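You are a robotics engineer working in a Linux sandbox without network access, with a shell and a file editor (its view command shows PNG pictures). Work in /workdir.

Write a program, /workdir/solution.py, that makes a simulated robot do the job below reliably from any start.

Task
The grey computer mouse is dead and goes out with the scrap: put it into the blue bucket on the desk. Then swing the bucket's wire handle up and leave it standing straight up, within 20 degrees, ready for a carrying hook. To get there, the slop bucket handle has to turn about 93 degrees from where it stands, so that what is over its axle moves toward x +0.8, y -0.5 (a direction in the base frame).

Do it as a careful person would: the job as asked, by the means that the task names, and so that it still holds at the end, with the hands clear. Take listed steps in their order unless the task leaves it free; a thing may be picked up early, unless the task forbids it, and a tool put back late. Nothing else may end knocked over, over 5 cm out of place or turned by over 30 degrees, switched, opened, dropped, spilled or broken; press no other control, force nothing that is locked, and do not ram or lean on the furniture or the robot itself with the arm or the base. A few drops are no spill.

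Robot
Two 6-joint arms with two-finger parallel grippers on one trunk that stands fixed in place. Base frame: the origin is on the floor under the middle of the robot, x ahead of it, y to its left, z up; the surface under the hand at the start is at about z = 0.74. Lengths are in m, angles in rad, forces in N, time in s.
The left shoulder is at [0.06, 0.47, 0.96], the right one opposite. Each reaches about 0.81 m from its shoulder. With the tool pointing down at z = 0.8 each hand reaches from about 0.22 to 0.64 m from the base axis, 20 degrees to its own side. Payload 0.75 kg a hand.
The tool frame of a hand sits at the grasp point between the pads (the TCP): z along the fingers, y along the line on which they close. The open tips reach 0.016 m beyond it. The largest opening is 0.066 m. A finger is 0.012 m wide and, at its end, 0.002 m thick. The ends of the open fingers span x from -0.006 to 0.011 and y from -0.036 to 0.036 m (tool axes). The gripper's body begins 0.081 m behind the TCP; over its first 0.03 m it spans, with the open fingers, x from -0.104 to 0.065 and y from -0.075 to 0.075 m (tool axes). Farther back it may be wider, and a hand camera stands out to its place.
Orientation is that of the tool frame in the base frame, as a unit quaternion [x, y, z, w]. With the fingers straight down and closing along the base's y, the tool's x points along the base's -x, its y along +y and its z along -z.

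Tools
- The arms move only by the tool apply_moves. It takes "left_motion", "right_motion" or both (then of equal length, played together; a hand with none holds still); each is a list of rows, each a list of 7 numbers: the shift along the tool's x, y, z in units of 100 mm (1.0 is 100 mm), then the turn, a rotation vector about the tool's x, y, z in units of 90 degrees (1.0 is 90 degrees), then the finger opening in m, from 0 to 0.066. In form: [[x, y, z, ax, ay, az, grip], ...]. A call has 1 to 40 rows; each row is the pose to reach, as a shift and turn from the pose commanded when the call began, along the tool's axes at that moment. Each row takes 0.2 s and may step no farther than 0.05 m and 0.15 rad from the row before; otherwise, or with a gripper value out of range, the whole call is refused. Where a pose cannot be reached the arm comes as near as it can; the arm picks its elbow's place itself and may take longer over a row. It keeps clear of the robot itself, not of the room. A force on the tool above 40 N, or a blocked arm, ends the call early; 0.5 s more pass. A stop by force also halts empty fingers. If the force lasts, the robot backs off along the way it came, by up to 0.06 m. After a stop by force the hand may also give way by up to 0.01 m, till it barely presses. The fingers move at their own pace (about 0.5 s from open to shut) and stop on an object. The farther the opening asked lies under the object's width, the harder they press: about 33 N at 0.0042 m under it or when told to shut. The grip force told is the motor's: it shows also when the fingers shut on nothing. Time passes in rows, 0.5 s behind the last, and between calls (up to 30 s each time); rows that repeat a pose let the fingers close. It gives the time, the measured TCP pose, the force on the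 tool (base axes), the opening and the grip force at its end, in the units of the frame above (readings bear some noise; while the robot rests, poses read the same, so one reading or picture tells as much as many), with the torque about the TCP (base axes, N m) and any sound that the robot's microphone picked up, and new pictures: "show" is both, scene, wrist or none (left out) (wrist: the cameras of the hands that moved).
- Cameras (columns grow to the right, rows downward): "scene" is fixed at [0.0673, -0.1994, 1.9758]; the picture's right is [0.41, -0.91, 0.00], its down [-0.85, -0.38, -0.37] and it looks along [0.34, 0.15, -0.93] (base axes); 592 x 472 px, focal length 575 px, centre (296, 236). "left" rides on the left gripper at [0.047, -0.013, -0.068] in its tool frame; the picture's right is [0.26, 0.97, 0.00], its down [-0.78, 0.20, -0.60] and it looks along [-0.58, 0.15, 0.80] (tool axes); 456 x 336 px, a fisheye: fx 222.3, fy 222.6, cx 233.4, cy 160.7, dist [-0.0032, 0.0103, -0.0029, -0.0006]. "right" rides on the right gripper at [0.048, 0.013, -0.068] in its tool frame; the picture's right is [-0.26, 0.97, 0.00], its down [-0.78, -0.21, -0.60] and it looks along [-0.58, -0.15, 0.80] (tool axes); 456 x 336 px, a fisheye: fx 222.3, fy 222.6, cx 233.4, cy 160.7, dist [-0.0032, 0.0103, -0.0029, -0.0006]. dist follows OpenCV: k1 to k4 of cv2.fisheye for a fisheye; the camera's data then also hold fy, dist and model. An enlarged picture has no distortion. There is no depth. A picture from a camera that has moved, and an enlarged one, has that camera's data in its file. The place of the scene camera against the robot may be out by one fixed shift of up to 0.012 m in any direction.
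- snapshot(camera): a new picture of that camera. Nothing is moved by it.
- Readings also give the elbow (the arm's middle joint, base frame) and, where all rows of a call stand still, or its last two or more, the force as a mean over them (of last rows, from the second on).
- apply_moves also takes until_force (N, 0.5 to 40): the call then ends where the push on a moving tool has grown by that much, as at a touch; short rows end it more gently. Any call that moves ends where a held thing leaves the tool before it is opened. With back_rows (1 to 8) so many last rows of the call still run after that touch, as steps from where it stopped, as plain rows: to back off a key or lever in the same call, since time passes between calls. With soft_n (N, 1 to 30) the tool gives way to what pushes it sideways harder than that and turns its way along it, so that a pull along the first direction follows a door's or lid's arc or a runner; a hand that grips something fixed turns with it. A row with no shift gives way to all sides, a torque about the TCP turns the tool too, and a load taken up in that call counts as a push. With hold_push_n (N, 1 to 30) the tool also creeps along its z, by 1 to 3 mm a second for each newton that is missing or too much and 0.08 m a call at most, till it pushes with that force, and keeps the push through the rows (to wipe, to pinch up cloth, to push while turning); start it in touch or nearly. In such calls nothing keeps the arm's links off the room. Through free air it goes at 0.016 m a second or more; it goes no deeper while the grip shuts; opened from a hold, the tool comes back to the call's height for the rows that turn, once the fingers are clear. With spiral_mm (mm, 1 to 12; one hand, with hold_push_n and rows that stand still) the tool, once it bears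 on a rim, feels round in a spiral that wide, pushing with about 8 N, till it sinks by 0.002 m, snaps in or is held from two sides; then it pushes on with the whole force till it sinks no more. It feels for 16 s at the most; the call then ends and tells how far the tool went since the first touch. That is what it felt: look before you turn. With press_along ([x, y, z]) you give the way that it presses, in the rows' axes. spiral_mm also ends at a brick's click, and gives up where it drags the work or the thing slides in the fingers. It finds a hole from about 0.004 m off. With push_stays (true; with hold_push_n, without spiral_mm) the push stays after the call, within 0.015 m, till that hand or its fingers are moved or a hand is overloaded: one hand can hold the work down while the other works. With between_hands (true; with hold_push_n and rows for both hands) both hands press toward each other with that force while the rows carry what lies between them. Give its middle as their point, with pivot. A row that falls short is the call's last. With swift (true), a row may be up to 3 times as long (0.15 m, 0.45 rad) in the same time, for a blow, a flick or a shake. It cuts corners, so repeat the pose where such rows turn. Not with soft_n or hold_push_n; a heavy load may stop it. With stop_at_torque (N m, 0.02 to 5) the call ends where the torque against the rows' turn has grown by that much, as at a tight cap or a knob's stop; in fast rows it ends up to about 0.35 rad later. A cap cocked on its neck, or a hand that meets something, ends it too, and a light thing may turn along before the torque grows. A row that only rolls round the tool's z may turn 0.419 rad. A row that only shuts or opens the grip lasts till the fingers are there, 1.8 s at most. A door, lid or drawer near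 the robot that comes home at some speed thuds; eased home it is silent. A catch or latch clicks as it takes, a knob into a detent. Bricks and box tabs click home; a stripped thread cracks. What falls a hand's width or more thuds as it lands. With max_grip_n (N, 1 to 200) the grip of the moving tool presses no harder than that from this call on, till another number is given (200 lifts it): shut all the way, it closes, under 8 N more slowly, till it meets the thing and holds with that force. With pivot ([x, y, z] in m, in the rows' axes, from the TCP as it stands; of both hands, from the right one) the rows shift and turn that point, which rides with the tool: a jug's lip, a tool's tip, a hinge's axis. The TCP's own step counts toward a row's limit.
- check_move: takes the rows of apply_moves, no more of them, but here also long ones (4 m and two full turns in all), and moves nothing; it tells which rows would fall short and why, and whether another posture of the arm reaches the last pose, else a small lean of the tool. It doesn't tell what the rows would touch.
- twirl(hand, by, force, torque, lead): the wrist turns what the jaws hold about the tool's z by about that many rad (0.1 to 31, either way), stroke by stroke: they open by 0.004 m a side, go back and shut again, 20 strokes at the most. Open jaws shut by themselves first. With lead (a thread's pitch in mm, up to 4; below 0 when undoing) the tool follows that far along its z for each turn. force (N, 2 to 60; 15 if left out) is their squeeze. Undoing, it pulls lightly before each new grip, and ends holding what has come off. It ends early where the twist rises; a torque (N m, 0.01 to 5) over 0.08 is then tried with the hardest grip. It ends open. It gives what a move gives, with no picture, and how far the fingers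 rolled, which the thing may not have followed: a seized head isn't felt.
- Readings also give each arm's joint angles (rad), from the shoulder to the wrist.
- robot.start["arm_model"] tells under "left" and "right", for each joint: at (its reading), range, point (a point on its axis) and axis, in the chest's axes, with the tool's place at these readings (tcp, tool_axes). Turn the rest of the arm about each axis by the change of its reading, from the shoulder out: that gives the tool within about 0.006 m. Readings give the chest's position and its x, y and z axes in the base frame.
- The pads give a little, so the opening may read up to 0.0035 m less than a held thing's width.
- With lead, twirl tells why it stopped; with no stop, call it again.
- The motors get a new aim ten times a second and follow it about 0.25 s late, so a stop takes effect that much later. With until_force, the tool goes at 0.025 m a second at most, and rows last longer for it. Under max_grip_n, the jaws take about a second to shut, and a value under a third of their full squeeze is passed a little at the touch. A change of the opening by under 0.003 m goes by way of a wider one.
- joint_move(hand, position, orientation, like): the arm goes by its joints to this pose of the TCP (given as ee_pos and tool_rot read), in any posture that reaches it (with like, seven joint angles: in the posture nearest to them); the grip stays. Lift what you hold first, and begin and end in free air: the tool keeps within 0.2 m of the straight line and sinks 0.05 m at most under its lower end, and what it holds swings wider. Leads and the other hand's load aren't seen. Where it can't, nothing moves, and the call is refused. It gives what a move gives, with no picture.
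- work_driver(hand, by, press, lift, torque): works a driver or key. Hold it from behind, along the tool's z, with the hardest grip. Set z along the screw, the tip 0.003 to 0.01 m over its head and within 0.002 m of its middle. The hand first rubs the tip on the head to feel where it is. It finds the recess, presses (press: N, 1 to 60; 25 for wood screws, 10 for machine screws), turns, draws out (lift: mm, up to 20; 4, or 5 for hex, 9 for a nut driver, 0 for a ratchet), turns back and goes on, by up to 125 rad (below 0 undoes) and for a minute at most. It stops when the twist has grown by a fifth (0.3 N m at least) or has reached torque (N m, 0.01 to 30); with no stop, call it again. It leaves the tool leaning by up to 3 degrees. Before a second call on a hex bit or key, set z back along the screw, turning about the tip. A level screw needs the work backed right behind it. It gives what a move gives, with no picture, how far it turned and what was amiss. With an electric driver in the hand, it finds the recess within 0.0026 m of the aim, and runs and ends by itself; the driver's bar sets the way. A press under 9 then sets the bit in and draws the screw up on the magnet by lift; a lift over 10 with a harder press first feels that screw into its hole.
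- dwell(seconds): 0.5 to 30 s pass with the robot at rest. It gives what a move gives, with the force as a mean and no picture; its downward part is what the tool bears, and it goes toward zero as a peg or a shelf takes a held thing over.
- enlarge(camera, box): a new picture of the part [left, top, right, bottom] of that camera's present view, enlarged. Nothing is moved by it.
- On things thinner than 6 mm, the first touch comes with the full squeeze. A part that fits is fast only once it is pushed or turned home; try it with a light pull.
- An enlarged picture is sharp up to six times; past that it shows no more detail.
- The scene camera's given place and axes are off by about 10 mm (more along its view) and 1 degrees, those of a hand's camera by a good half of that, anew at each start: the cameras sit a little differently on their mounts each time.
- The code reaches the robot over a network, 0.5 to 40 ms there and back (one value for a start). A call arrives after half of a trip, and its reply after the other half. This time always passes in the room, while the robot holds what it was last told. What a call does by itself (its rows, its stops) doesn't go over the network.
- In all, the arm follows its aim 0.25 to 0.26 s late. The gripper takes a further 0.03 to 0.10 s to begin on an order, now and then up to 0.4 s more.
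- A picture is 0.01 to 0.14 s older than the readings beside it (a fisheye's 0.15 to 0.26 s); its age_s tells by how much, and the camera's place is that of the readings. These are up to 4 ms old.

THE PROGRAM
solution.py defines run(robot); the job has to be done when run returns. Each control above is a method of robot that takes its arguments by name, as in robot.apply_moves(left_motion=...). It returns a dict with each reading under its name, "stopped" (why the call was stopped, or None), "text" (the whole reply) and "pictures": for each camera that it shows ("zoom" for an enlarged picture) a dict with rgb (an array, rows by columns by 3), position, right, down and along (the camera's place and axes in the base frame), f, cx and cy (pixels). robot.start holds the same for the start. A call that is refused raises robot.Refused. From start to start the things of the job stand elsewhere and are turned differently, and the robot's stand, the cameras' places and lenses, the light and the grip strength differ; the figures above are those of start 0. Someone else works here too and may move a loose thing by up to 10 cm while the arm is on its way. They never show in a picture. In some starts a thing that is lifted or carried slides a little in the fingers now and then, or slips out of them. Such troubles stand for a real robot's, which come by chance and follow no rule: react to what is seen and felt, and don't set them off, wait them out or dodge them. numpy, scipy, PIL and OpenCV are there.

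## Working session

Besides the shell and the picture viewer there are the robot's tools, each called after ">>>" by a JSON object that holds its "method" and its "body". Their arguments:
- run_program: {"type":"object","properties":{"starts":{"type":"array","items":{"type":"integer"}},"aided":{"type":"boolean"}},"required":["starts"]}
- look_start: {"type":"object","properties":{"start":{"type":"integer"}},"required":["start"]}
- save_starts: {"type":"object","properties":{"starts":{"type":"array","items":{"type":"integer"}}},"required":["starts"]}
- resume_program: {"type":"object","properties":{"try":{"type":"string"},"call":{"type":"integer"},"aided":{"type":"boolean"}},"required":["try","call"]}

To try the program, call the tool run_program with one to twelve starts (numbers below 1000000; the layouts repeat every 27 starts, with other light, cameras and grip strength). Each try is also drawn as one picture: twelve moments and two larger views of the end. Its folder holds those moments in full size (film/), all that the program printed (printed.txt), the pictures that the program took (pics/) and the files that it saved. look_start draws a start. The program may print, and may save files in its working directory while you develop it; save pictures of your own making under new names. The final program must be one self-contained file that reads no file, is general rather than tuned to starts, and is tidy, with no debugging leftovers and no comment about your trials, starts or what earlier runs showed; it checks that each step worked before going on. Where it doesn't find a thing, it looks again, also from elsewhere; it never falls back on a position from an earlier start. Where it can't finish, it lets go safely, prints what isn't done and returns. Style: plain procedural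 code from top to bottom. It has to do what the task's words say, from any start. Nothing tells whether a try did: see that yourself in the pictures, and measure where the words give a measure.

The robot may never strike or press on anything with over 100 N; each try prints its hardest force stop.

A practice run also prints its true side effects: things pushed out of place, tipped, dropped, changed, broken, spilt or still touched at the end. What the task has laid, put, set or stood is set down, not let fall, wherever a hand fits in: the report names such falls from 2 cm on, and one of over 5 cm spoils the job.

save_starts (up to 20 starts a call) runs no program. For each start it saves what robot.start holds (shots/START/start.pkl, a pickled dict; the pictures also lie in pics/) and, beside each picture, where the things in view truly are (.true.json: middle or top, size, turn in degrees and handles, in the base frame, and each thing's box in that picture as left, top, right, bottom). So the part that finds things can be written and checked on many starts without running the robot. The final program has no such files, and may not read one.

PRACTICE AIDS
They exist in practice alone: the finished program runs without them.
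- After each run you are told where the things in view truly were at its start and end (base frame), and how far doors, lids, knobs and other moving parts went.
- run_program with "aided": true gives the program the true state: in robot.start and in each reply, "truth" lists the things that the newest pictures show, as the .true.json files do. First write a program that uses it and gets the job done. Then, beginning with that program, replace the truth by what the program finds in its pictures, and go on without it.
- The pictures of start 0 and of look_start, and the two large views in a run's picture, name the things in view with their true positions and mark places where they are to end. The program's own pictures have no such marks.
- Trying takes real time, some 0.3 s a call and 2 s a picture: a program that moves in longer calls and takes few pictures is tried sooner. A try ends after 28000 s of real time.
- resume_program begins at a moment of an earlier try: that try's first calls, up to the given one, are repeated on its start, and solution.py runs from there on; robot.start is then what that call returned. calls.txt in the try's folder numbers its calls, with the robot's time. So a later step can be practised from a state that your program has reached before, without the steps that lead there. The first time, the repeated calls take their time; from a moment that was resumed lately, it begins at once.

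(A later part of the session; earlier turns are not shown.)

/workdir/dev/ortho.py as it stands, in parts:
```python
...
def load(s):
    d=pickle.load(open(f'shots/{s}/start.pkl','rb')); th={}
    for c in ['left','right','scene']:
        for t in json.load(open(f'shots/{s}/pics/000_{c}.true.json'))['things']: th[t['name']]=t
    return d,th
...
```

```bash
cd /workdir && cat dev/parts/24_belief.py; cat dev/build.sh; ls dev; cat dev/spy.py 2>/dev/null; ls
```

```text
# ---------------------------------------------------------------- what is believed, and how surely

# The unknowns, with how far off each may be at first. An arm's joints are off by a steady part and by
# a part ("play") that changes with the posture; cameras by a shift and a turn in their own axes.
DOUBT = {
    "desk": [0.1, 0.3],
    "bucket": [0.3, 0.3, 0.01],
    "handle": [0.02],
    "mouse": [0.3, 0.3, 0.0015, 3.0, 0.015, 0.015],
    "scene camera": [0.008, 0.008, 0.014, 0.011, 0.011, 0.011],
    **{hand + part: doubt for hand in HANDS for part, doubt in (
        ("", [0.014, 0.022, 0.03, 0.045, 0.05, 0.05]),
        (" play", [0.004, 0.005, 0.007, 0.008, 0.008, 0.008]),
        (" camera", [0.004, 0.004, 0.007, 0.008, 0.008, 0.008]))},
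}
ENDS = np.cumsum([len(doubt) for doubt in DOUBT.values()])
SLOT = {name: slice(end - len(doubt), end) for (name, doubt), end in zip(DOUBT.items(), ENDS)}


def chain(a, b):
    """The pose b, given in the frame a."""
    return a[0] + (a[1] @ b[0][..., None])[..., 0], a[1] @ b[1]


def inverse(a):
    return -a[1].T @ a[0], a[1].T


def camera_pose(picture):
    return np.array(picture["position"]), Rotation.from_matrix(
        np.column_stack([picture[k] for k in ("right", "down", "along")])).as_matrix()


def frame(world, name, state=None):
    """Origin and axes of a thing, a hand or a camera, by the believed state or by other states."""
    state = world["state"] if state is None else state
    v = state[..., SLOT[name]]
    if name in HANDS:
        return tool_pose(name, world[name]["read"] + v + state[..., SLOT[name + " play"]])
    if name.endswith("camera"):
        mounted = chain(world[name], (v[..., :3], spin(v[..., 3:])))
        return mounted if name == "scene camera" else chain(frame(world, name.split()[0], state), mounted)
    if name == "mouse":
        axes = turn(2, v[..., 3]) @ turn(0, v[..., 4]) @ turn(1, v[..., 5])
        pose = v[..., :3] - axes @ PINCH, axes
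        return chain(frame(world, world["holder"], state), pose) if world["holder"] else pose
    if name == "handle":
        return chain(frame(world, "bucket", state), (AXLE_HEIGHT * UP, turn(1, -v[..., 0])))
    return v[..., :2] @ np.eye(2, 3), turn(2, v[..., 2] if name == "bucket" else 0 * v[..., 0])


def other_hand(hand):
    return HANDS[hand == "left"]


def joint_error(world, hand):
    return world["state"][SLOT[hand]] + world["state"][SLOT[hand + " play"]]


def joints(world, hand):
    """The angles at which an arm's joints are believed to stand."""
    return world[hand]["read"] + joint_error(world, hand)


def load_of(world, hand):
    """The mouse's pose in the tool frame, if that hand holds it."""
    return chain(inverse(frame(world, hand)), frame(world, "mouse")) if world["holder"] == hand else None


def loosened(cover, name, doubt):
    """The covariance with more doubt about one of the unknowns."""
    cover = cover.copy()
    cover[SLOT[name], SLOT[name]] += np.diag(np.square(doubt))
    return cover


def assume(world, name, values, doubt):
    """Begin anew with one of the unknowns."""
    world["state"][SLOT[name]] = values
    world["cover"][SLOT[name], :] = world["cover"][:, SLOT[name]] = 0
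    world["cover"] = loosened(world["cover"], name, doubt)


def pixels(picture, eye, points):
    x, y, z = np.moveaxis((points - eye[0][..., None, :]) @ eye[1], -1, 0)
    if picture.get("model") == "fisheye":
        off = np.hypot(x, y) + 1e-9
        angle = np.arctan2(off, z)
        scale = angle * np.polyval([*picture["dist"][::-1], 1], np.minimum(angle, 1.5) ** 2) / off
    else:
        scale = 1 / np.maximum(z, 1e-3)
    return np.stack([picture["cx"] + picture["f"] * scale * x, picture["cy"] + picture.get("fy", picture["f"]) * scale * y], -1)


def sighted(world, picture, thing, points, state):
    """The pixels of points that are given in a thing's own frame."""
    origin, axes = frame(world, thing, state)
    eye = frame(world, picture["camera"] + " camera", state)
    return pixels(picture, eye, origin[..., None, :] + points @ np.swapaxes(axes, -1, -2))


def outline(world, picture, thing, state):
    """The edges that a thing would show: their points, pixels, outward normals and contrasts, and pixels per metre."""
    camera = picture["camera"]
    eye, (origin, axes) = frame(world, camera + " camera", state), frame(world, thing, state)
    spacing = 1.5 * GRAIN[thing]
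    if thing == "desk":
        rows = np.pad(np.hstack(dotted(DESK_LINES, spacing)), ((0, 0), (0, 1)))
    elif thing == "handle":
        rows = handle_outline((eye[0] - origin) @ axes, spacing)
    else:
        rows = silhouette(parts_of(world, thing), (eye[0] - origin) @ axes, spacing)
    points = origin + rows[:, :3] @ axes.T
    at = pixels(picture, eye, points)
    normals = unit(pixels(picture, eye, points + 1e-4 * rows[:, 3:6] @ axes.T) - at)[:, ::-1] * [1, -1]
    height, width = picture["clear"].shape
    shown = picture["clear"][np.clip(at[:, 1], 0, height - 1).astype(int), np.clip(at[:, 0], 0, width - 1).astype(int)]
    if thing in HANDS:
        shown = rows[:, 2] > FINGER_ROOT[:, 2].max()
    elif thing != "bucket":
        centre, turned = frame(world, "bucket", state)
        shown &= past_bucket((points - centre) @ turned, (eye[0] - centre) @ turned)
    return {"thing": thing, "points": rows[shown, :3], "at": at[shown], "normals": normals[shown], "contrast": rows[shown, 6],
            "scale": picture["f"] / np.linalg.norm(np.vstack([points, origin]).mean(0) - eye[0]), "whole": len(rows)}


def settle(world, picture, marks, state, cover):
    """The state that best fits both the belief and the edges found, its covariance, and what misfit is left."""
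    trust = np.linalg.inv(cover)
    for _ in range(3):
        trials = state + 1e-5 * np.eye(len(state) + 1, len(state))
        misfit = np.hstack([np.sum((sighted(world, picture, m["thing"], m["points"], trials) - m["found"]) * m["normals"], -1) / m["blur"]
                            for m in marks])
        slope, misfit = (misfit[:-1] - misfit[-1]) / 1e-5, misfit[-1]
        share = np.hstack([m["weight"] * min(1.0, 12 / (m["weight"].sum() + 1)) for m in marks])
        weight = share / (1 + misfit ** 2)
        sharpness = trust + (slope * weight) @ slope.T
        state = state - np.linalg.solve(sharpness, trust @ (state - world["state"]) + slope @ (weight * misfit))
    change = state - world["state"]
    return state, np.linalg.inv(sharpness), change @ trust @ change + share @ np.log1p(misfit ** 2)


# ---------------------------------------------------------------- finding things in pictures

def prepared(world, camera, picture):
    """A picture with a mask of what the robot itself does not hide."""
    picture = dict(picture, camera=camera)
    eye = frame(world, camera + " camera")
    clear = np.zeros(picture["rgb"].shape[:2], np.uint8)
    clear[3:-3, 3:-3] = 1
    for hand in HANDS:
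        if hand == camera:
            for part in finger_parts(FINGER_TIP, world[hand]["width"]) + finger_parts(FINGER_ROOT, world[hand]["width"]):
                rim = cv2.convexHull(sighted(world, picture, hand, dotted(part["ends"], 0.002)[0], None).astype(np.int32))
                cv2.polylines(cv2.fillConvexPoly(clear, rim, 0), [rim], True, 0, 7)
        else:
            for centre, radius in zip(*arm_balls(hand, joints(world, hand))):
                if (centre - eye[0]) @ eye[1][:, 2] > 0.05:
                    u, v = pixels(picture, eye, centre[None])[0]
                    cv2.circle(clear, (int(u), int(v)), int(picture["f"] * (radius + 0.012) / np.linalg.norm(centre - eye[0])), 0, -1)
    if camera == "scene":
        shelf = SHELF_FRONT + frame(world, "desk")[0][0]
        for slab in (grid([shelf, shelf + 0.4], [-0.8, 1.0], [SHELF_TOP]), grid([-0.1, BEAM_FRONT], [-0.6, 0.6], [BEAM_TOP])):
            cv2.fillConvexPoly(clear, cv2.convexHull(pixels(picture, eye, slab).astype(np.int32)), 0)
    else:
        clear &= cv2.circle(np.zeros_like(clear), (int(picture["cx"]), int(picture["cy"])), int(1.04 * picture["f"]), 1, -1)
    picture["clear"] = clear > 0
    return picture


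def slopes(picture, thing, blur):
    """The picture's gradient, in units of the least that counts as an edge: of blueness for the bucket, else of brightness."""
    rgb = cv2.GaussianBlur(picture["rgb"].astype(np.float32), (0, 0), blur)
    grey = rgb.mean(2)
    patch = (int(8 * blur) | 1,) * 2
    light = cv2.blur(grey, patch)
    tone, gain = grey, float(blur) / 0.012 / np.minimum(light + 20, 235 - 0.6 * light)    # highlights lose contrast
    if thing == "bucket":
        blue = (rgb[..., 2] - rgb[..., 0]) / (rgb[..., 2] + 15)
        cast = np.median(blue[np.abs(blue) < 0.25])
        tone = rgb[..., 2] * (1 - cast) - rgb[..., 0]
        gain *= 0.4 * np.clip((0.22 + cast - cv2.erode(blue, np.ones(patch))) / 0.08, 0, 1)
    return np.dstack(np.gradient(tone)[::-1]) * gain[..., None]


def seek(world, picture, thing, states, reach):
    """Shift a thing's outline over the picture, by up to `reach` (m), for each of these states: (score, state, edges), best first."""
    drawn = [(state, outline(world, picture, thing, state)) for state in states]
    cell = max(GRAIN[thing] * drawn[0][1]["scale"], 1.0)
    g = slopes(picture, thing, max(0.7, 0.35 * cell))
    size = np.linalg.norm(g, axis=2)
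    u, v = np.moveaxis(g / (size[..., None] + 1e-6), -1, 0)
    field = np.dstack([u, v, u * u - v * v, 2 * u * v]) * (size ** 2 / (size ** 2 + 1))[..., None]
    field = cv2.GaussianBlur(cv2.resize(field, None, fx=1 / cell, fy=1 / cell, interpolation=cv2.INTER_AREA), (0, 0), 0.7)
    span = int(reach * drawn[0][1]["scale"] / cell)
    finds = []
    for state, edges in drawn:
        if len(edges["at"]) < 12:
            continue
        cells = np.round((edges["at"] + 0.5) / cell - 0.5).astype(int)
        corner, (u, v), sign = cells.min(0), edges["normals"].T, edges["contrast"]
        stamp = np.zeros((*(cells.max(0) - corner + 1)[::-1], 4), np.float32)
        even = 1 - 0.4 * np.abs(sign)
        np.add.at(stamp, tuple((cells - corner).T[::-1]), np.column_stack([-0.6 * sign * u, -0.6 * sign * v, even * (u * u - v * v), even * 2 * u * v]))
        window = cv2.warpAffine(field, np.column_stack([np.eye(2), span - corner]), (stamp.shape[1] + 2 * span, stamp.shape[0] + 2 * span))
        _, score, _, where = cv2.minMaxLoc(cv2.matchTemplate(window, stamp, cv2.TM_CCORR))
        edges["found"] = edges["at"] + (np.array(where) - span) * cell
        finds.append((score / np.sqrt(len(cells) * edges["whole"]), state, edges))
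    return sorted(finds, key=lambda find: -find[0])


def match(gradient, edges, blur):
    """Look across each expected edge for the real one, about `blur` pixels off."""
    steps = np.linspace(-2.5, 2.5, 21) * max(blur, 1.0)
    spots = (edges["at"][:, None] + steps[:, None] * edges["normals"][:, None]).astype(np.float32)
    g = cv2.remap(gradient, spots, None, cv2.INTER_LINEAR)
    across = np.sum(g * edges["normals"][:, None], -1)
    across = np.where(edges["contrast"][:, None] == 0, np.abs(across), np.maximum(-across * edges["contrast"][:, None], 0))
    worth = (across ** 2 / (np.sum(g * g, -1) + 1e-6)) ** 4 * across ** 2 / (across ** 2 + 1)
    before, here, after = across[:, :-2], across[:, 1:-1], across[:, 2:]
    worth = worth[:, 1:-1] * (here >= before) * (here > after)
    best = np.arange(len(g)), np.argmax(worth * here ** 0.3 * np.exp(-0.25 * (steps[1:-1] / steps[14]) ** 2), 1)
    part = 0.5 * (before - after)[best] / np.minimum((before - 2 * here + after)[best], -1e-6)
    off = steps[1:-1][best[1]] + np.clip(part, -0.5, 0.5) * (steps[1] - steps[0])
    return dict(edges, found=edges["at"] + off[:, None] * edges["normals"], weight=worth[best], blur=blur, off=off)


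def borne(edges):
    """How well each matched edge point bears the outline out, from 0 to 1."""
    return edges["weight"] * np.exp(-0.25 * (edges["off"] / edges["blur"]) ** 2)


def refine(world, picture, find, cover):
    """Fit a find to the picture's edges: the share of its outline that is borne out, the state and the matched edges."""
    _, state, edges = find
    grain = max(GRAIN[edges["thing"]] * edges["scale"], 1.0)
    gradient = slopes(picture, edges["thing"], max(0.7, 0.25 * grain))
    pins = [dict(edges, normals=np.tile(way, (len(edges["at"]), 1)), weight=np.full(len(edges["at"]), 1e4), blur=2 * grain)
            for way in np.eye(2)]
    for _ in range(2):
        state = settle(world, picture, pins, state, cover)[0]
    for share in (1.5, 1.0, 0.7, 0.5, 0.35, 0.3):
        edges = outline(world, picture, edges["thing"], state)
        if len(edges["at"]) < 12 or edges["scale"] < 0.6 * find[2]["scale"]:
            return 0.0, state, edges
        edges = match(gradient, edges, max(share * grain, 0.6))
        state = settle(world, picture, [edges], state, cover)[0]
    return borne(edges).sum() / max(len(edges["at"]), IN_VIEW[edges["thing"]] * edges["whole"]), state, edges


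def guessed(world, name, values):
    """States like the believed one, but for these values of one unknown."""
    states = np.tile(world["state"], (len(values), 1))
    states[:, SLOT[name]] = values
    return states


def grid(*axes):
    return np.stack(np.meshgrid(*axes, indexing="ij"), -1).reshape(-1, len(axes))


def believe(world, picture, marks, state, loose):
    """Take matched edges into the belief; as a thing that was moved, if they do not agree with what was known."""
    still, moved = (settle(world, picture, marks, state, cover) for cover in (world["cover"], loose))
    world["state"], world["cover"], _ = still if still[2] < moved[2] + 12 else moved


cd /workdir; cat dev/parts/*.py dev/spy.py > solution.py; python -m pyflakes solution.py 2>/dev/null; python -c "import solution" && wc -l solution.py
ba.py
ba2.py
base.py
bk.py
build.sh
cal.pkl
calib.py
ed.py
errfit.py
feas.py
feas2.py
gr.py
gridv.py
handleset.pkl
lg.py
m1.png
m2.png
mkcal.py
mkh.py
mkset.py
mont.py
mouseset.pkl
mv.py
o2.py
ortho.py
p1.py
p2.py
p3.py
p4.py
p5.py
p6.py
p7.py
p8.py
p9.py
parts
parts_v1
parts_v2
parts_v3
parts_v4
parts_v5
parts_v6
parts_v7
seat.py
sm.sh
spy.py
summ.py
t1.py
t10.py
t11.py
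t12.py
t13.py
t14.py
t15.py
t16.py
t2.py
t3.py
t4.py
t4p.py
t5.py
t6.py
t7.py
t8.py
t9.py
truecams.pkl
tune_bucket.py
tune_finger.py
tune_mouse.py
vt.py
x_drag.py
x_mic.py


import pickle as _pk, sys as _sys, time as _time, copy as _copy
def wrap(a): return (a+np.pi)%(2*np.pi)-np.pi
class Spy:
    def __init__(s,robot):
        s.r=robot; s.start=robot.start; s.Refused=robot.Refused; s.n=0; s.f=open('log.pkl','wb'); s.t=open('trace.txt','w'); s.s=open('spots.pkl','wb')
        _pk.dump((0,'start',{},robot.start,''),s.f); s.truth={t['name']:t for t in robot.start.get('truth',[])}; s.k=0
    def say(s,*a):
        with np.printoptions(precision=3,suppress=True,linewidth=200): print(*a,file=s.t,flush=True)
    def __getattr__(s,name):
        fn=getattr(s.r,name)
        def call(**kw):
            st=[];f=_sys._getframe(1)
            while f and f.f_code.co_name!='run':
                if f.f_code.co_name not in ('send','drive','w_','scrap_mouse','raise_handle'): st.append(f.f_code.co_name)
                f=f.f_back
            st='>'.join(st[::-1]); s.n+=1
            try: r=fn(**kw)
            except s.Refused as e:
                s.say(s.n,st,'!! REFUSED',e); raise
            for t in r.get('truth',[]) or []: s.truth[t['name']]=t
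            _pk.dump((s.n,name,kw,r,st),s.f); s.f.flush()
            h=kw.get('hand') or ('left' if 'left_motion' in kw else 'right' if 'right_motion' in kw else None)
            extra=[l for l in r['text'].split('\n') if not l.startswith(('time_s','left_','right_','chest','left joints allow','right joints allow','stops so far'))]
            if h: s.say('#%d'%s.n,r['time_s'],st,name if name!='apply_moves' else '',h[0],len(kw.get(h+'_motion',[])),np.array(r[h+'_ee_pos']),'F',np.array(r[h+'_contact_force']).round().astype(int),'w',r[h+'_grip_width'],('!! '+' | '.join(extra)) if extra else '')
            elif name=='dwell' and any('sound' in l.lower() or 'heard' in l.lower() for l in extra): s.say('#%d'%s.n,st,'!!',extra)
            return r
        return call
def _tv(th):
    o={}
    if 'slop bucket' in th: b=th['slop bucket']; o['bucket']=np.r_[b['centre'][:2],np.radians(b['yaw']-90)]
    if 'grey headphones' in th: o['desk']=np.array(th['grey headphones']['centre'][:2])-[0.52,-0.685]
    if 'slop bucket handle' in th: o['handle']=np.radians([90-th['slop bucket handle']['now']])
    if 'grey mouse' in th: m=th['grey mouse']; o['mouse']=np.r_[m['centre'],np.radians(m['yaw']+90),np.radians(m['tilt'])]
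    return o
def _est(world,thing):
    if thing=='mouse':
        o,a=frame(world,'mouse'); return np.r_[o+a@[0,-0.0045,0.019],np.arctan2(a[1,0],a[0,0]),np.arccos(min(1,a[2,2]))]
    return world['state'][SLOT[thing+' camera' if thing in HANDS else thing]]
def _wrap(name,after):
    fn=globals()[name]
    def w_(*a,**k):
        t=_time.process_time(); r=fn(*a,**k); after(r,_time.process_time()-t,*a,**k); return r
    globals()[name]=w_
def _fits(r,t,world,picture,thing,states,reach,cover,count):
    SPY.k+=1; SPY.q=[round(float(f[0]),2) for f in r[:4]]+(['n%d/%d'%(len(r[0][2]['at']),r[0][2]['whole'])] if r else [])
    _pk.dump(dict(k=SPY.k,n=SPY.n,world=_copy.deepcopy({k:v for k,v in world.items() if k!='robot'}),camera=picture['camera'],thing=thing,states=states if len(states)<100 else None,reach=reach,cover=cover,count=count,found=r[:4],truth=dict(SPY.truth)),SPY.s); SPY.s.flush()
def _spot(r,t,world,picture,thing,*a,**k):
    e=_est(world,thing); tv=_tv(SPY.truth).get(thing)
    SPY.say('   s%d'%SPY.k,picture['camera'],thing,'ok' if r else '?? MISS',SPY.q,e,*(['err',wrap(e-tv)] if tv is not None else []),'%.1fs'%t)
_wrap('fits',_fits); _wrap('spot',_spot)
_wrap('plan_pick',lambda r,t,w:SPY.say('   plan_pick',r[0],'tilt %d side %.1f room %.3f'%(np.degrees(r[1]),r[2],pinch_room(w,*r[:3])),r[3] and r[3][0][:2],'from',_est(w,'mouse')[[0,1,3]]))
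_wrap('plan_shove',lambda r,t,w:SPY.say('   plan_shove',r))
_wrap('plan_lift',lambda r,t,w,*a:SPY.say('   plan_lift %.3f'%r[0],r[1],np.degrees(r[2]).round().astype(int),'%.1fs'%t))
_wrap('plan_entry',lambda r,t,w,*a:SPY.say('   plan_entry','%.3f'%r[0],'pitch %.0f'%np.degrees(np.arcsin(chain(tool_pose(a[0],r[1][-1]),load_of(w,a[0]))[1][2,0])),'%.1fs'%t))
_wrap('route',lambda r,t,w,h,g,m:(r is None or t>1) and SPY.say('   route',h,m,'?? NONE' if r is None else len(r),'%.1fs'%t))
_wrap('travel',lambda r,t,w,h,g:r or SPY.say('   ?? travel failed',h,g))
_wrap('glide',lambda r,t,w,h,*a,**k:r or SPY.say('   ?? glide failed',h))
_wrap('plan_lookout',lambda r,t,w,p:SPY.say('   plan_lookout %.3f'%r[0],r[1],p))
def _drive(r,t,w,h,path,*a):
    e=joints(w,h)-path[-1]; SPY.say('      dq',(e*1000).round().astype(int),'lead',(w[h]['lead']*1000).round().astype(int),'mm',((frame(w,h)[0]-tool_pose(h,path[-1])[0])*1000).round().astype(int),'lev %.2f'%lever(h,path[-1]))
_wrap('drive',_drive)
_run=run
def run(robot):
    global SPY,dbg
    SPY=Spy(robot); dbg=SPY.say
    _run(SPY)
dev
pics
runs
shots
solution.py
start0
```

```bash
cd /workdir && ls runs | tail -15; ls runs/029_start239; sed -n 85,135p runs/029_start239/calls.txt | cut -c1-260; ls runs/029_start239/pics | sed -n 1,200p | tr '\n' ' '; cat runs/029_start239/printed.txt
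```

```text
028_start225
028_start226
028_start227
029_start228
029_start229
029_start230
029_start231
029_start232
029_start233
029_start234
029_start235
029_start236
029_start237
029_start238
029_start239
calls.txt
film
film.png
pics
printed.txt
solution.py
85 142.9 s dwell
86 142.9 s snapshot
87 146.0 s apply_moves
88 147.0 s dwell
89 147.0 s snapshot
90 151.4 s apply_moves
91 155.8 s apply_moves
92 156.8 s dwell
93 156.8 s snapshot
94 159.2 s apply_moves
95 160.2 s dwell
96 160.2 s snapshot
97 162.3 s apply_moves
98 163.3 s dwell
99 163.3 s snapshot
100 165.7 s apply_moves
101 166.7 s dwell
102 166.7 s snapshot
103 169.2 s apply_moves
104 170.2 s dwell
105 170.2 s snapshot
106 172.2 s apply_moves
107 173.2 s dwell
108 173.2 s snapshot
109 174.4 s dwell
110 174.4 s snapshot
111 178.7 s apply_moves
112 179.7 s dwell
113 179.8 s snapshot
114 182.1 s apply_moves
115 183.1 s dwell
116 183.1 s snapshot
117 185.0 s apply_moves
118 186.7 s apply_moves
119 187.7 s dwell
120 187.7 s snapshot
121 190.5 s apply_moves
122 191.5 s dwell
123 191.6 s snapshot
124 193.3 s apply_moves
125 194.3 s dwell
126 194.3 s snapshot
127 196.9 s apply_moves
128 198.0 s dwell
129 198.0 s snapshot
130 200.3 s apply_moves
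131 201.3 s dwell
132 201.3 s snapshot
133 207.8 s apply_moves
134 208.8 s dwell
135 208.8 s enlarge
000_left.json 000_left.png 000_right.json 000_right.png 000_scene.json 000_scene.png 002_scene.json 002_scene.png 004_scene.json 004_scene.png 009_zoom.json 009_zoom.png 011_zoom.json 011_zoom.png 014_zoom.json 014_zoom.png 016_zoom.json 016_zoom.png 019_zoom.json 019_zoom.png 023_scene.json 023_scene.png 025_right.json 025_right.png 029_right.json 029_right.png 032_right.json 032_right.png 040_scene.json 040_scene.png 044_zoom.json 044_zoom.png 046_zoom.json 046_zoom.png 049_zoom.json 049_zoom.png 053_scene.json 053_scene.png 055_right.json 055_right.png 058_right.json 058_right.png 062_right.json 062_right.png 069_scene.json 069_scene.png 073_zoom.json 073_zoom.png 075_zoom.json 075_zoom.png 078_zoom.json 078_zoom.png 082_scene.json 082_scene.png 084_right.json 084_right.png 087_right.json 087_right.png 091_right.json 091_right.png 097_scene.json 097_scene.png 104_right.json 104_right.png 107_scene.json 107_scene.png 112_scene.json 112_scene.png 115_scene.json 115_scene.png 118_scene.json 118_scene.png 121_scene.json 121_scene.png 124_scene.json 124_scene.png 127_scene.json 127_scene.png 129_left.json 129_left.png 132_left.json 132_left.png 136_left.json 136_left.png 140_left.json 140_left.png 143_left.json 143_left.png 147_scene.json 147_scene.png 150_scene.json 150_scene.png 153_scene.json 153_scene.png 156_zoom.json 156_zoom.png 158_zoom.json 158_zoom.png 162_left.json 162_left.png 167_right.json 167_right.png 170_scene.json 170_scene.png 173_scene.json 173_scene.png 176_right.json 176_right.png 181_left.json 181_left.png The mouse has slipped from the fingers.
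The mouse has slipped from the fingers.
The mouse has slipped from the fingers.
Not done: put the mouse into the bucket and stand the handle up (the bucket's handle is not to be seen).
```

```bash
cd /workdir && cp solution.py dev/solution_v7.py && python - <<'E'
from PIL import Image, ImageDraw
d='runs/029_start239/pics/'
names=['107_scene','112_scene','115_scene','118_scene','121_scene','124_scene','127_scene','129_left','140_left','143_left','147_scene','150_scene']
W,H=480,380
im=Image.new('RGB',(4*W,3*H))
for k,n in enumerate(names):
    p=Image.open(d+n+'.png').convert('RGB')
    if 'scene' in n: p=p.crop((0,0,420,335))
    p=p.resize((W,H)); ImageDraw.Draw(p).text((5,5),n,fill='yellow'); im.paste(p,(k%4*W,k//4*H))
im.save('dev/m1.png')
import json,numpy as np
for n in ['129_left','132_left','136_left','140_left','143_left']:
    j=json.load(open(d+n+'.json')); print(n,{k:np.round(v,3).tolist() for k,v in j.items() if k in('position','along','right')})
E
```

```text
129_left {'position': [0.255, -0.06, 0.849], 'right': [0.056, 0.985, -0.161], 'along': [0.964, -0.095, -0.25]}
132_left {'position': [0.296, -0.041, 0.811], 'right': [0.024, 0.997, -0.073], 'along': [0.973, -0.04, -0.227]}
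136_left {'position': [0.322, -0.043, 0.786], 'right': [0.012, 0.994, -0.109], 'along': [0.967, -0.039, -0.252]}
140_left {'position': [0.315, -0.04, 0.814], 'right': [0.007, 0.994, -0.112], 'along': [0.966, -0.036, -0.255]}
143_left {'position': [0.349, -0.077, 0.883], 'right': [0.112, 0.965, -0.238], 'along': [0.987, -0.135, -0.086]}
```

View /workdir/dev/m1.png

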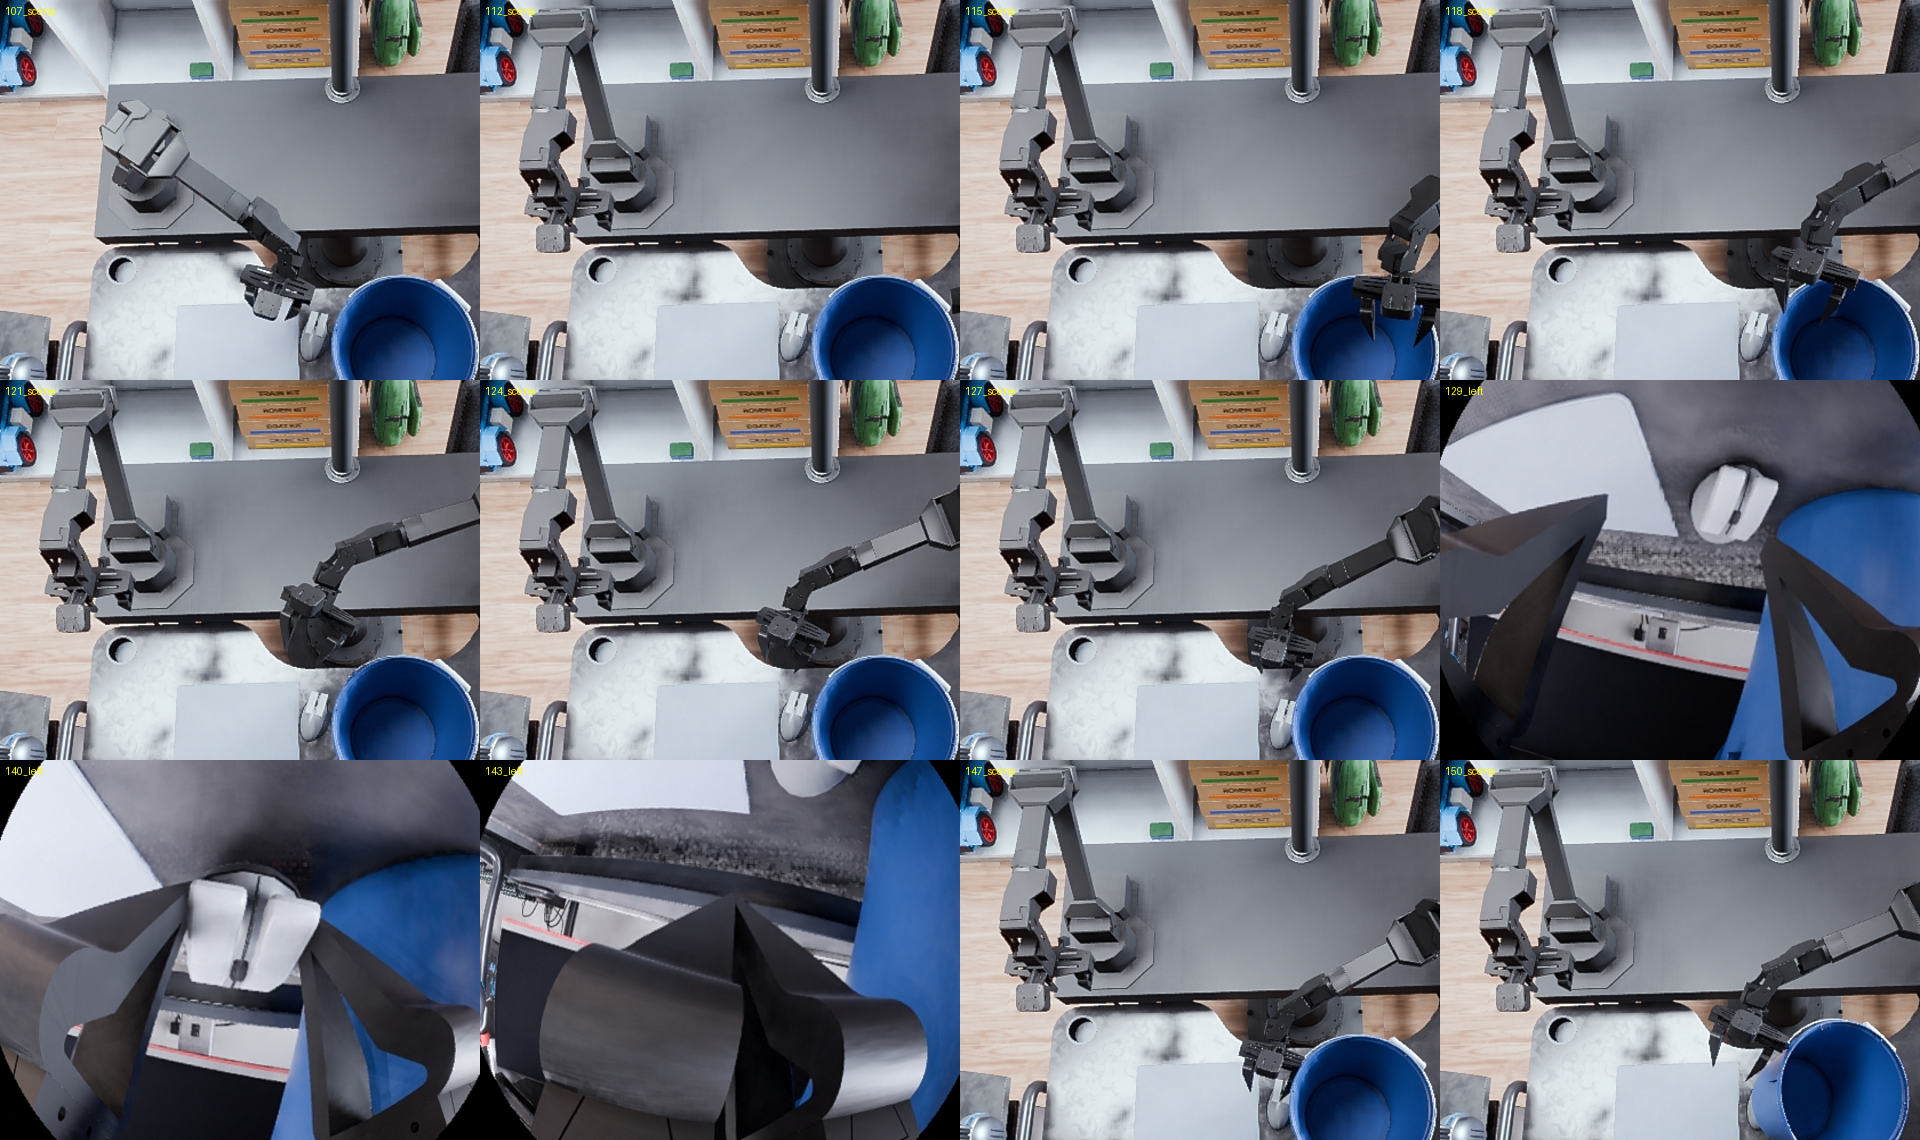

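```bash
cd /workdir && cat > solution.py <<'E'
import pickle
def run(robot):
    s=robot.start
    print(s['text'])
    r=robot.snapshot(camera='left'); r2=robot.snapshot(camera='scene')
    pickle.dump((s,r,r2),open('probe.pkl','wb'))
    for t in r2.get('truth',[]):
        if 'bucket' in t['name'] or 'mouse' in t['name']: print(t)
E
```

```text
(no output)
```

>>> {"method": "resume_program", "body": {"try": "029_start239", "call": 125, "aided": true}}

```text
start 239: the program ran to its end; ended at 194 s after 2 calls; force stops 0; side effects: slop bucket is still touched; picture: runs/030_start239/film.png
truly, at the start (base frame, m): grey mouse middle [0.51, -0.377, 0.762], turned -118.0 degrees; slop bucket middle [0.477, 0.099, 0.872], turned -136.0 degrees; slop bucket handle middle [0.385, 0.194, 0.978], turned to 93.0 degrees (shut 93.0, open -93.0); grey headphones middle [0.52, -0.635, 1.121], turned -90.0 degrees; computer music button middle [0.376, 0.519, 0.788], slid to -0.0 (shut 0.0, open 0.003); computer backup button middle [0.376, 0.561, 0.788], slid to -0.0 (shut 0.0, open 0.003); white memory card middle [0.29, 0.46, 0.759], turned -90.0 degrees; black memory card middle [0.25, 0.46, 0.759], turned -90.0 degrees; red memory card middle [0.23, 0.46, 0.759], turned -90.0 degrees; blue memory card middle [0.21, 0.46, 0.759], turned -90.0 degrees; memory card rack middle [0.25, 0.46, 0.747], turned -90.0 degrees; computer power button middle [0.376, 0.645, 0.788], slid to -0.0 (shut 0.0, open 0.003); computer middle [0.45, 0.56, 0.785], turned -90.0 degrees
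truly, at the end (base frame, m): grey mouse middle [0.442, -0.069, 0.759], turned 79.0 degrees; slop bucket middle [0.475, 0.091, 0.875], turned -134.0 degrees; slop bucket handle middle [0.38, 0.185, 0.979], turned to 93.0 degrees (shut 93.0, open -93.0); mouse mat middle [0.443, -0.275, 0.741], turned -180.0 degrees; grey headphones middle [0.52, -0.635, 1.121], turned -90.0 degrees; curved monitor power switch middle [0.822, -0.18, 0.885], turned to 24.0 degrees (shut 0.0, open 24.0)
truly, parts that move: slop bucket handle turns from 93 (shut) to -93 (open) degrees: 93 at the start, 93 to 93 on the way, 93 at the end; computer music button slides from 0 (shut) to 3 (open) mm: -0 at the start, -0 to -0 on the way, -0 at the end; computer backup button slides from 0 (shut) to 3 (open) mm: -0 at the start, -0 to -0 on the way, -0 at the end; computer power button slides from 0 (shut) to 3 (open) mm: -0 at the start, -0 to -0 on the way, -0 at the end; curved monitor power switch turns from 0 (shut) to 24 (open) degrees: 24 at the start, 24 to 24 on the way, 24 at the end
time_s: 194.3
left_ee_pos: [0.4313, -0.0881, 0.8732]
left_tool_rot: [0.12, 0.9, -0.079, 0.413]
left_contact_force: [4.2, -7.2, -0.1]
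left_mean force: [3.61, -8.62, -0.06]
left_ft_torque: [-0.11, 0.06, -0.02]
left_grip_width: 0.066
left_gripper_force: 0.0
left_joint angles: [1.152, 0.911, 0.0, 0.981, -0.892, 0.808, 1.382]
left_elbow: [0.1704, 0.2202, 1.0955]
right_ee_pos: [0.2324, -0.4611, 1.0441]
right_tool_rot: [0.002, 0.996, 0.035, 0.084]
right_contact_force: [0.2, 0.9, 2.3]
right_mean force: [0.51, 0.35, 1.38]
right_ft_torque: [0.02, 0.05, -0.01]
right_grip_width: 0.0657
right_gripper_force: 0.0
right_joint angles: [-0.037, -0.749, 0.0, 2.251, 0.077, 1.473, -0.035]
right_elbow: [-0.1, -0.4666, 1.2171]
chest position: [0.0, 0.0001, 0.9599]
chest axes: [[1.0, 0.0, 0.0], [0.0, 1.0, 0.0], [0.0, 0.0, 1.0]]
{'name': 'grey mouse', 'centre': [0.442, -0.069, 0.759], 'size': [0.073, 0.12, 0.038], 'yaw': 79.0, 'tilt': 0, 'foot_top_z': [0.74, 0.778]}
{'name': 'slop bucket', 'centre': [0.475, 0.091, 0.875], 'size': [0.28, 0.276, 0.265], 'yaw': -134.0, 'tilt': 2, 'foot_top_z': [0.737, 1.014]}
{'name': 'slop bucket handle', 'centre': [0.38, 0.185, 0.979], 'handles': [[0.371, 0.194, 0.978]], 'moves': 'turns', 'axis': [-0.69, -0.72, 0.03], 'pivot': [0.476, 0.094, 0.988], 'now': 93.0, 'shut_open': [93.0, -93.0]}
{'name': 'mouse mat', 'centre': [0.443, -0.275, 0.741], 'size': [0.225, 0.3, 0.003], 'yaw': -180.0, 'tilt': 0, 'foot_top_z': [0.74, 0.743]}
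```

>>> {"method": "resume_program", "body": {"try": "029_start239", "call": 128, "aided": true}}

```text
start 239: the program ran to its end; ended at 198 s after 2 calls; force stops 0; side effects: slop bucket was pushed out of place; slop bucket is still touched; picture: runs/031_start239/film.png
truly, at the start (base frame, m): grey mouse middle [0.51, -0.377, 0.762], turned -118.0 degrees; slop bucket middle [0.477, 0.099, 0.872], turned -136.0 degrees; slop bucket handle middle [0.385, 0.194, 0.978], turned to 93.0 degrees (shut 93.0, open -93.0); grey headphones middle [0.52, -0.635, 1.121], turned -90.0 degrees; computer music button middle [0.376, 0.519, 0.788], slid to -0.0 (shut 0.0, open 0.003); computer backup button middle [0.376, 0.561, 0.788], slid to -0.0 (shut 0.0, open 0.003); white memory card middle [0.29, 0.46, 0.759], turned -90.0 degrees; black memory card middle [0.25, 0.46, 0.759], turned -90.0 degrees; red memory card middle [0.23, 0.46, 0.759], turned -90.0 degrees; blue memory card middle [0.21, 0.46, 0.759], turned -90.0 degrees; memory card rack middle [0.25, 0.46, 0.747], turned -90.0 degrees; computer power button middle [0.376, 0.645, 0.788], slid to -0.0 (shut 0.0, open 0.003); computer middle [0.45, 0.56, 0.785], turned -90.0 degrees
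truly, at the end (base frame, m): grey mouse middle [0.442, -0.069, 0.759], turned 79.0 degrees; slop bucket middle [0.444, 0.055, 0.901], turned -131.0 degrees; slop bucket handle middle [0.347, 0.174, 0.974], turned to 93.0 degrees (shut 93.0, open -93.0); mouse mat middle [0.443, -0.275, 0.741], turned -180.0 degrees; grey headphones middle [0.52, -0.635, 1.121], turned -90.0 degrees
truly, parts that move: slop bucket handle turns from 93 (shut) to -93 (open) degrees: 93 at the start, 93 to 93 on the way, 93 at the end; computer music button slides from 0 (shut) to 3 (open) mm: -0 at the start, -0 to -0 on the way, -0 at the end; computer backup button slides from 0 (shut) to 3 (open) mm: -0 at the start, -0 to -0 on the way, -0 at the end; computer power button slides from 0 (shut) to 3 (open) mm: -0 at the start, -0 to -0 on the way, -0 at the end; curved monitor power switch turns from 0 (shut) to 24 (open) degrees: 24 at the start, 24 to 24 on the way, 24 at the end
time_s: 198.0
left_ee_pos: [0.4084, -0.1046, 1.0265]
left_tool_rot: [0.156, 0.861, -0.146, 0.462]
left_contact_force: [9.4, -24.1, -0.6]
left_mean force: [8.81, -25.73, -0.48]
left_ft_torque: [-0.1, -0.04, -0.08]
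left_grip_width: 0.066
left_gripper_force: 0.0
left_joint angles: [1.19, 0.679, 0.0, 0.969, -0.852, 0.817, 1.215]
left_elbow: [0.1464, 0.2522, 1.1545]
right_ee_pos: [0.2323, -0.4611, 1.044]
right_tool_rot: [0.002, 0.996, 0.035, 0.084]
right_contact_force: [0.0, 0.9, 1.9]
right_mean force: [0.34, 0.3, 0.95]
right_ft_torque: [0.02, 0.04, -0.01]
right_grip_width: 0.0657
right_gripper_force: 0.0
right_joint angles: [-0.037, -0.749, 0.0, 2.251, 0.077, 1.473, -0.035]
right_elbow: [-0.1, -0.4666, 1.2171]
chest position: [0.0, 0.0001, 0.9599]
chest axes: [[1.0, 0.0, 0.0], [0.0, 1.0, 0.0], [0.0, 0.0, 1.0]]
{'name': 'grey mouse', 'centre': [0.442, -0.069, 0.759], 'size': [0.073, 0.12, 0.038], 'yaw': 79.0, 'tilt': 0, 'foot_top_z': [0.74, 0.778]}
{'name': 'slop bucket', 'centre': [0.444, 0.055, 0.901], 'size': [0.28, 0.276, 0.265], 'yaw': -131.0, 'tilt': 22, 'foot_top_z': [0.707, 1.096]}
{'name': 'slop bucket handle', 'centre': [0.347, 0.174, 0.974], 'handles': [[0.337, 0.182, 0.971]], 'moves': 'turns', 'axis': [-0.63, -0.71, 0.33], 'pivot': [0.451, 0.097, 1.005], 'now': 93.0, 'shut_open': [93.0, -93.0]}
{'name': 'mouse mat', 'centre': [0.443, -0.275, 0.741], 'size': [0.225, 0.3, 0.003], 'yaw': -180.0, 'tilt': 0, 'foot_top_z': [0.74, 0.743]}
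```

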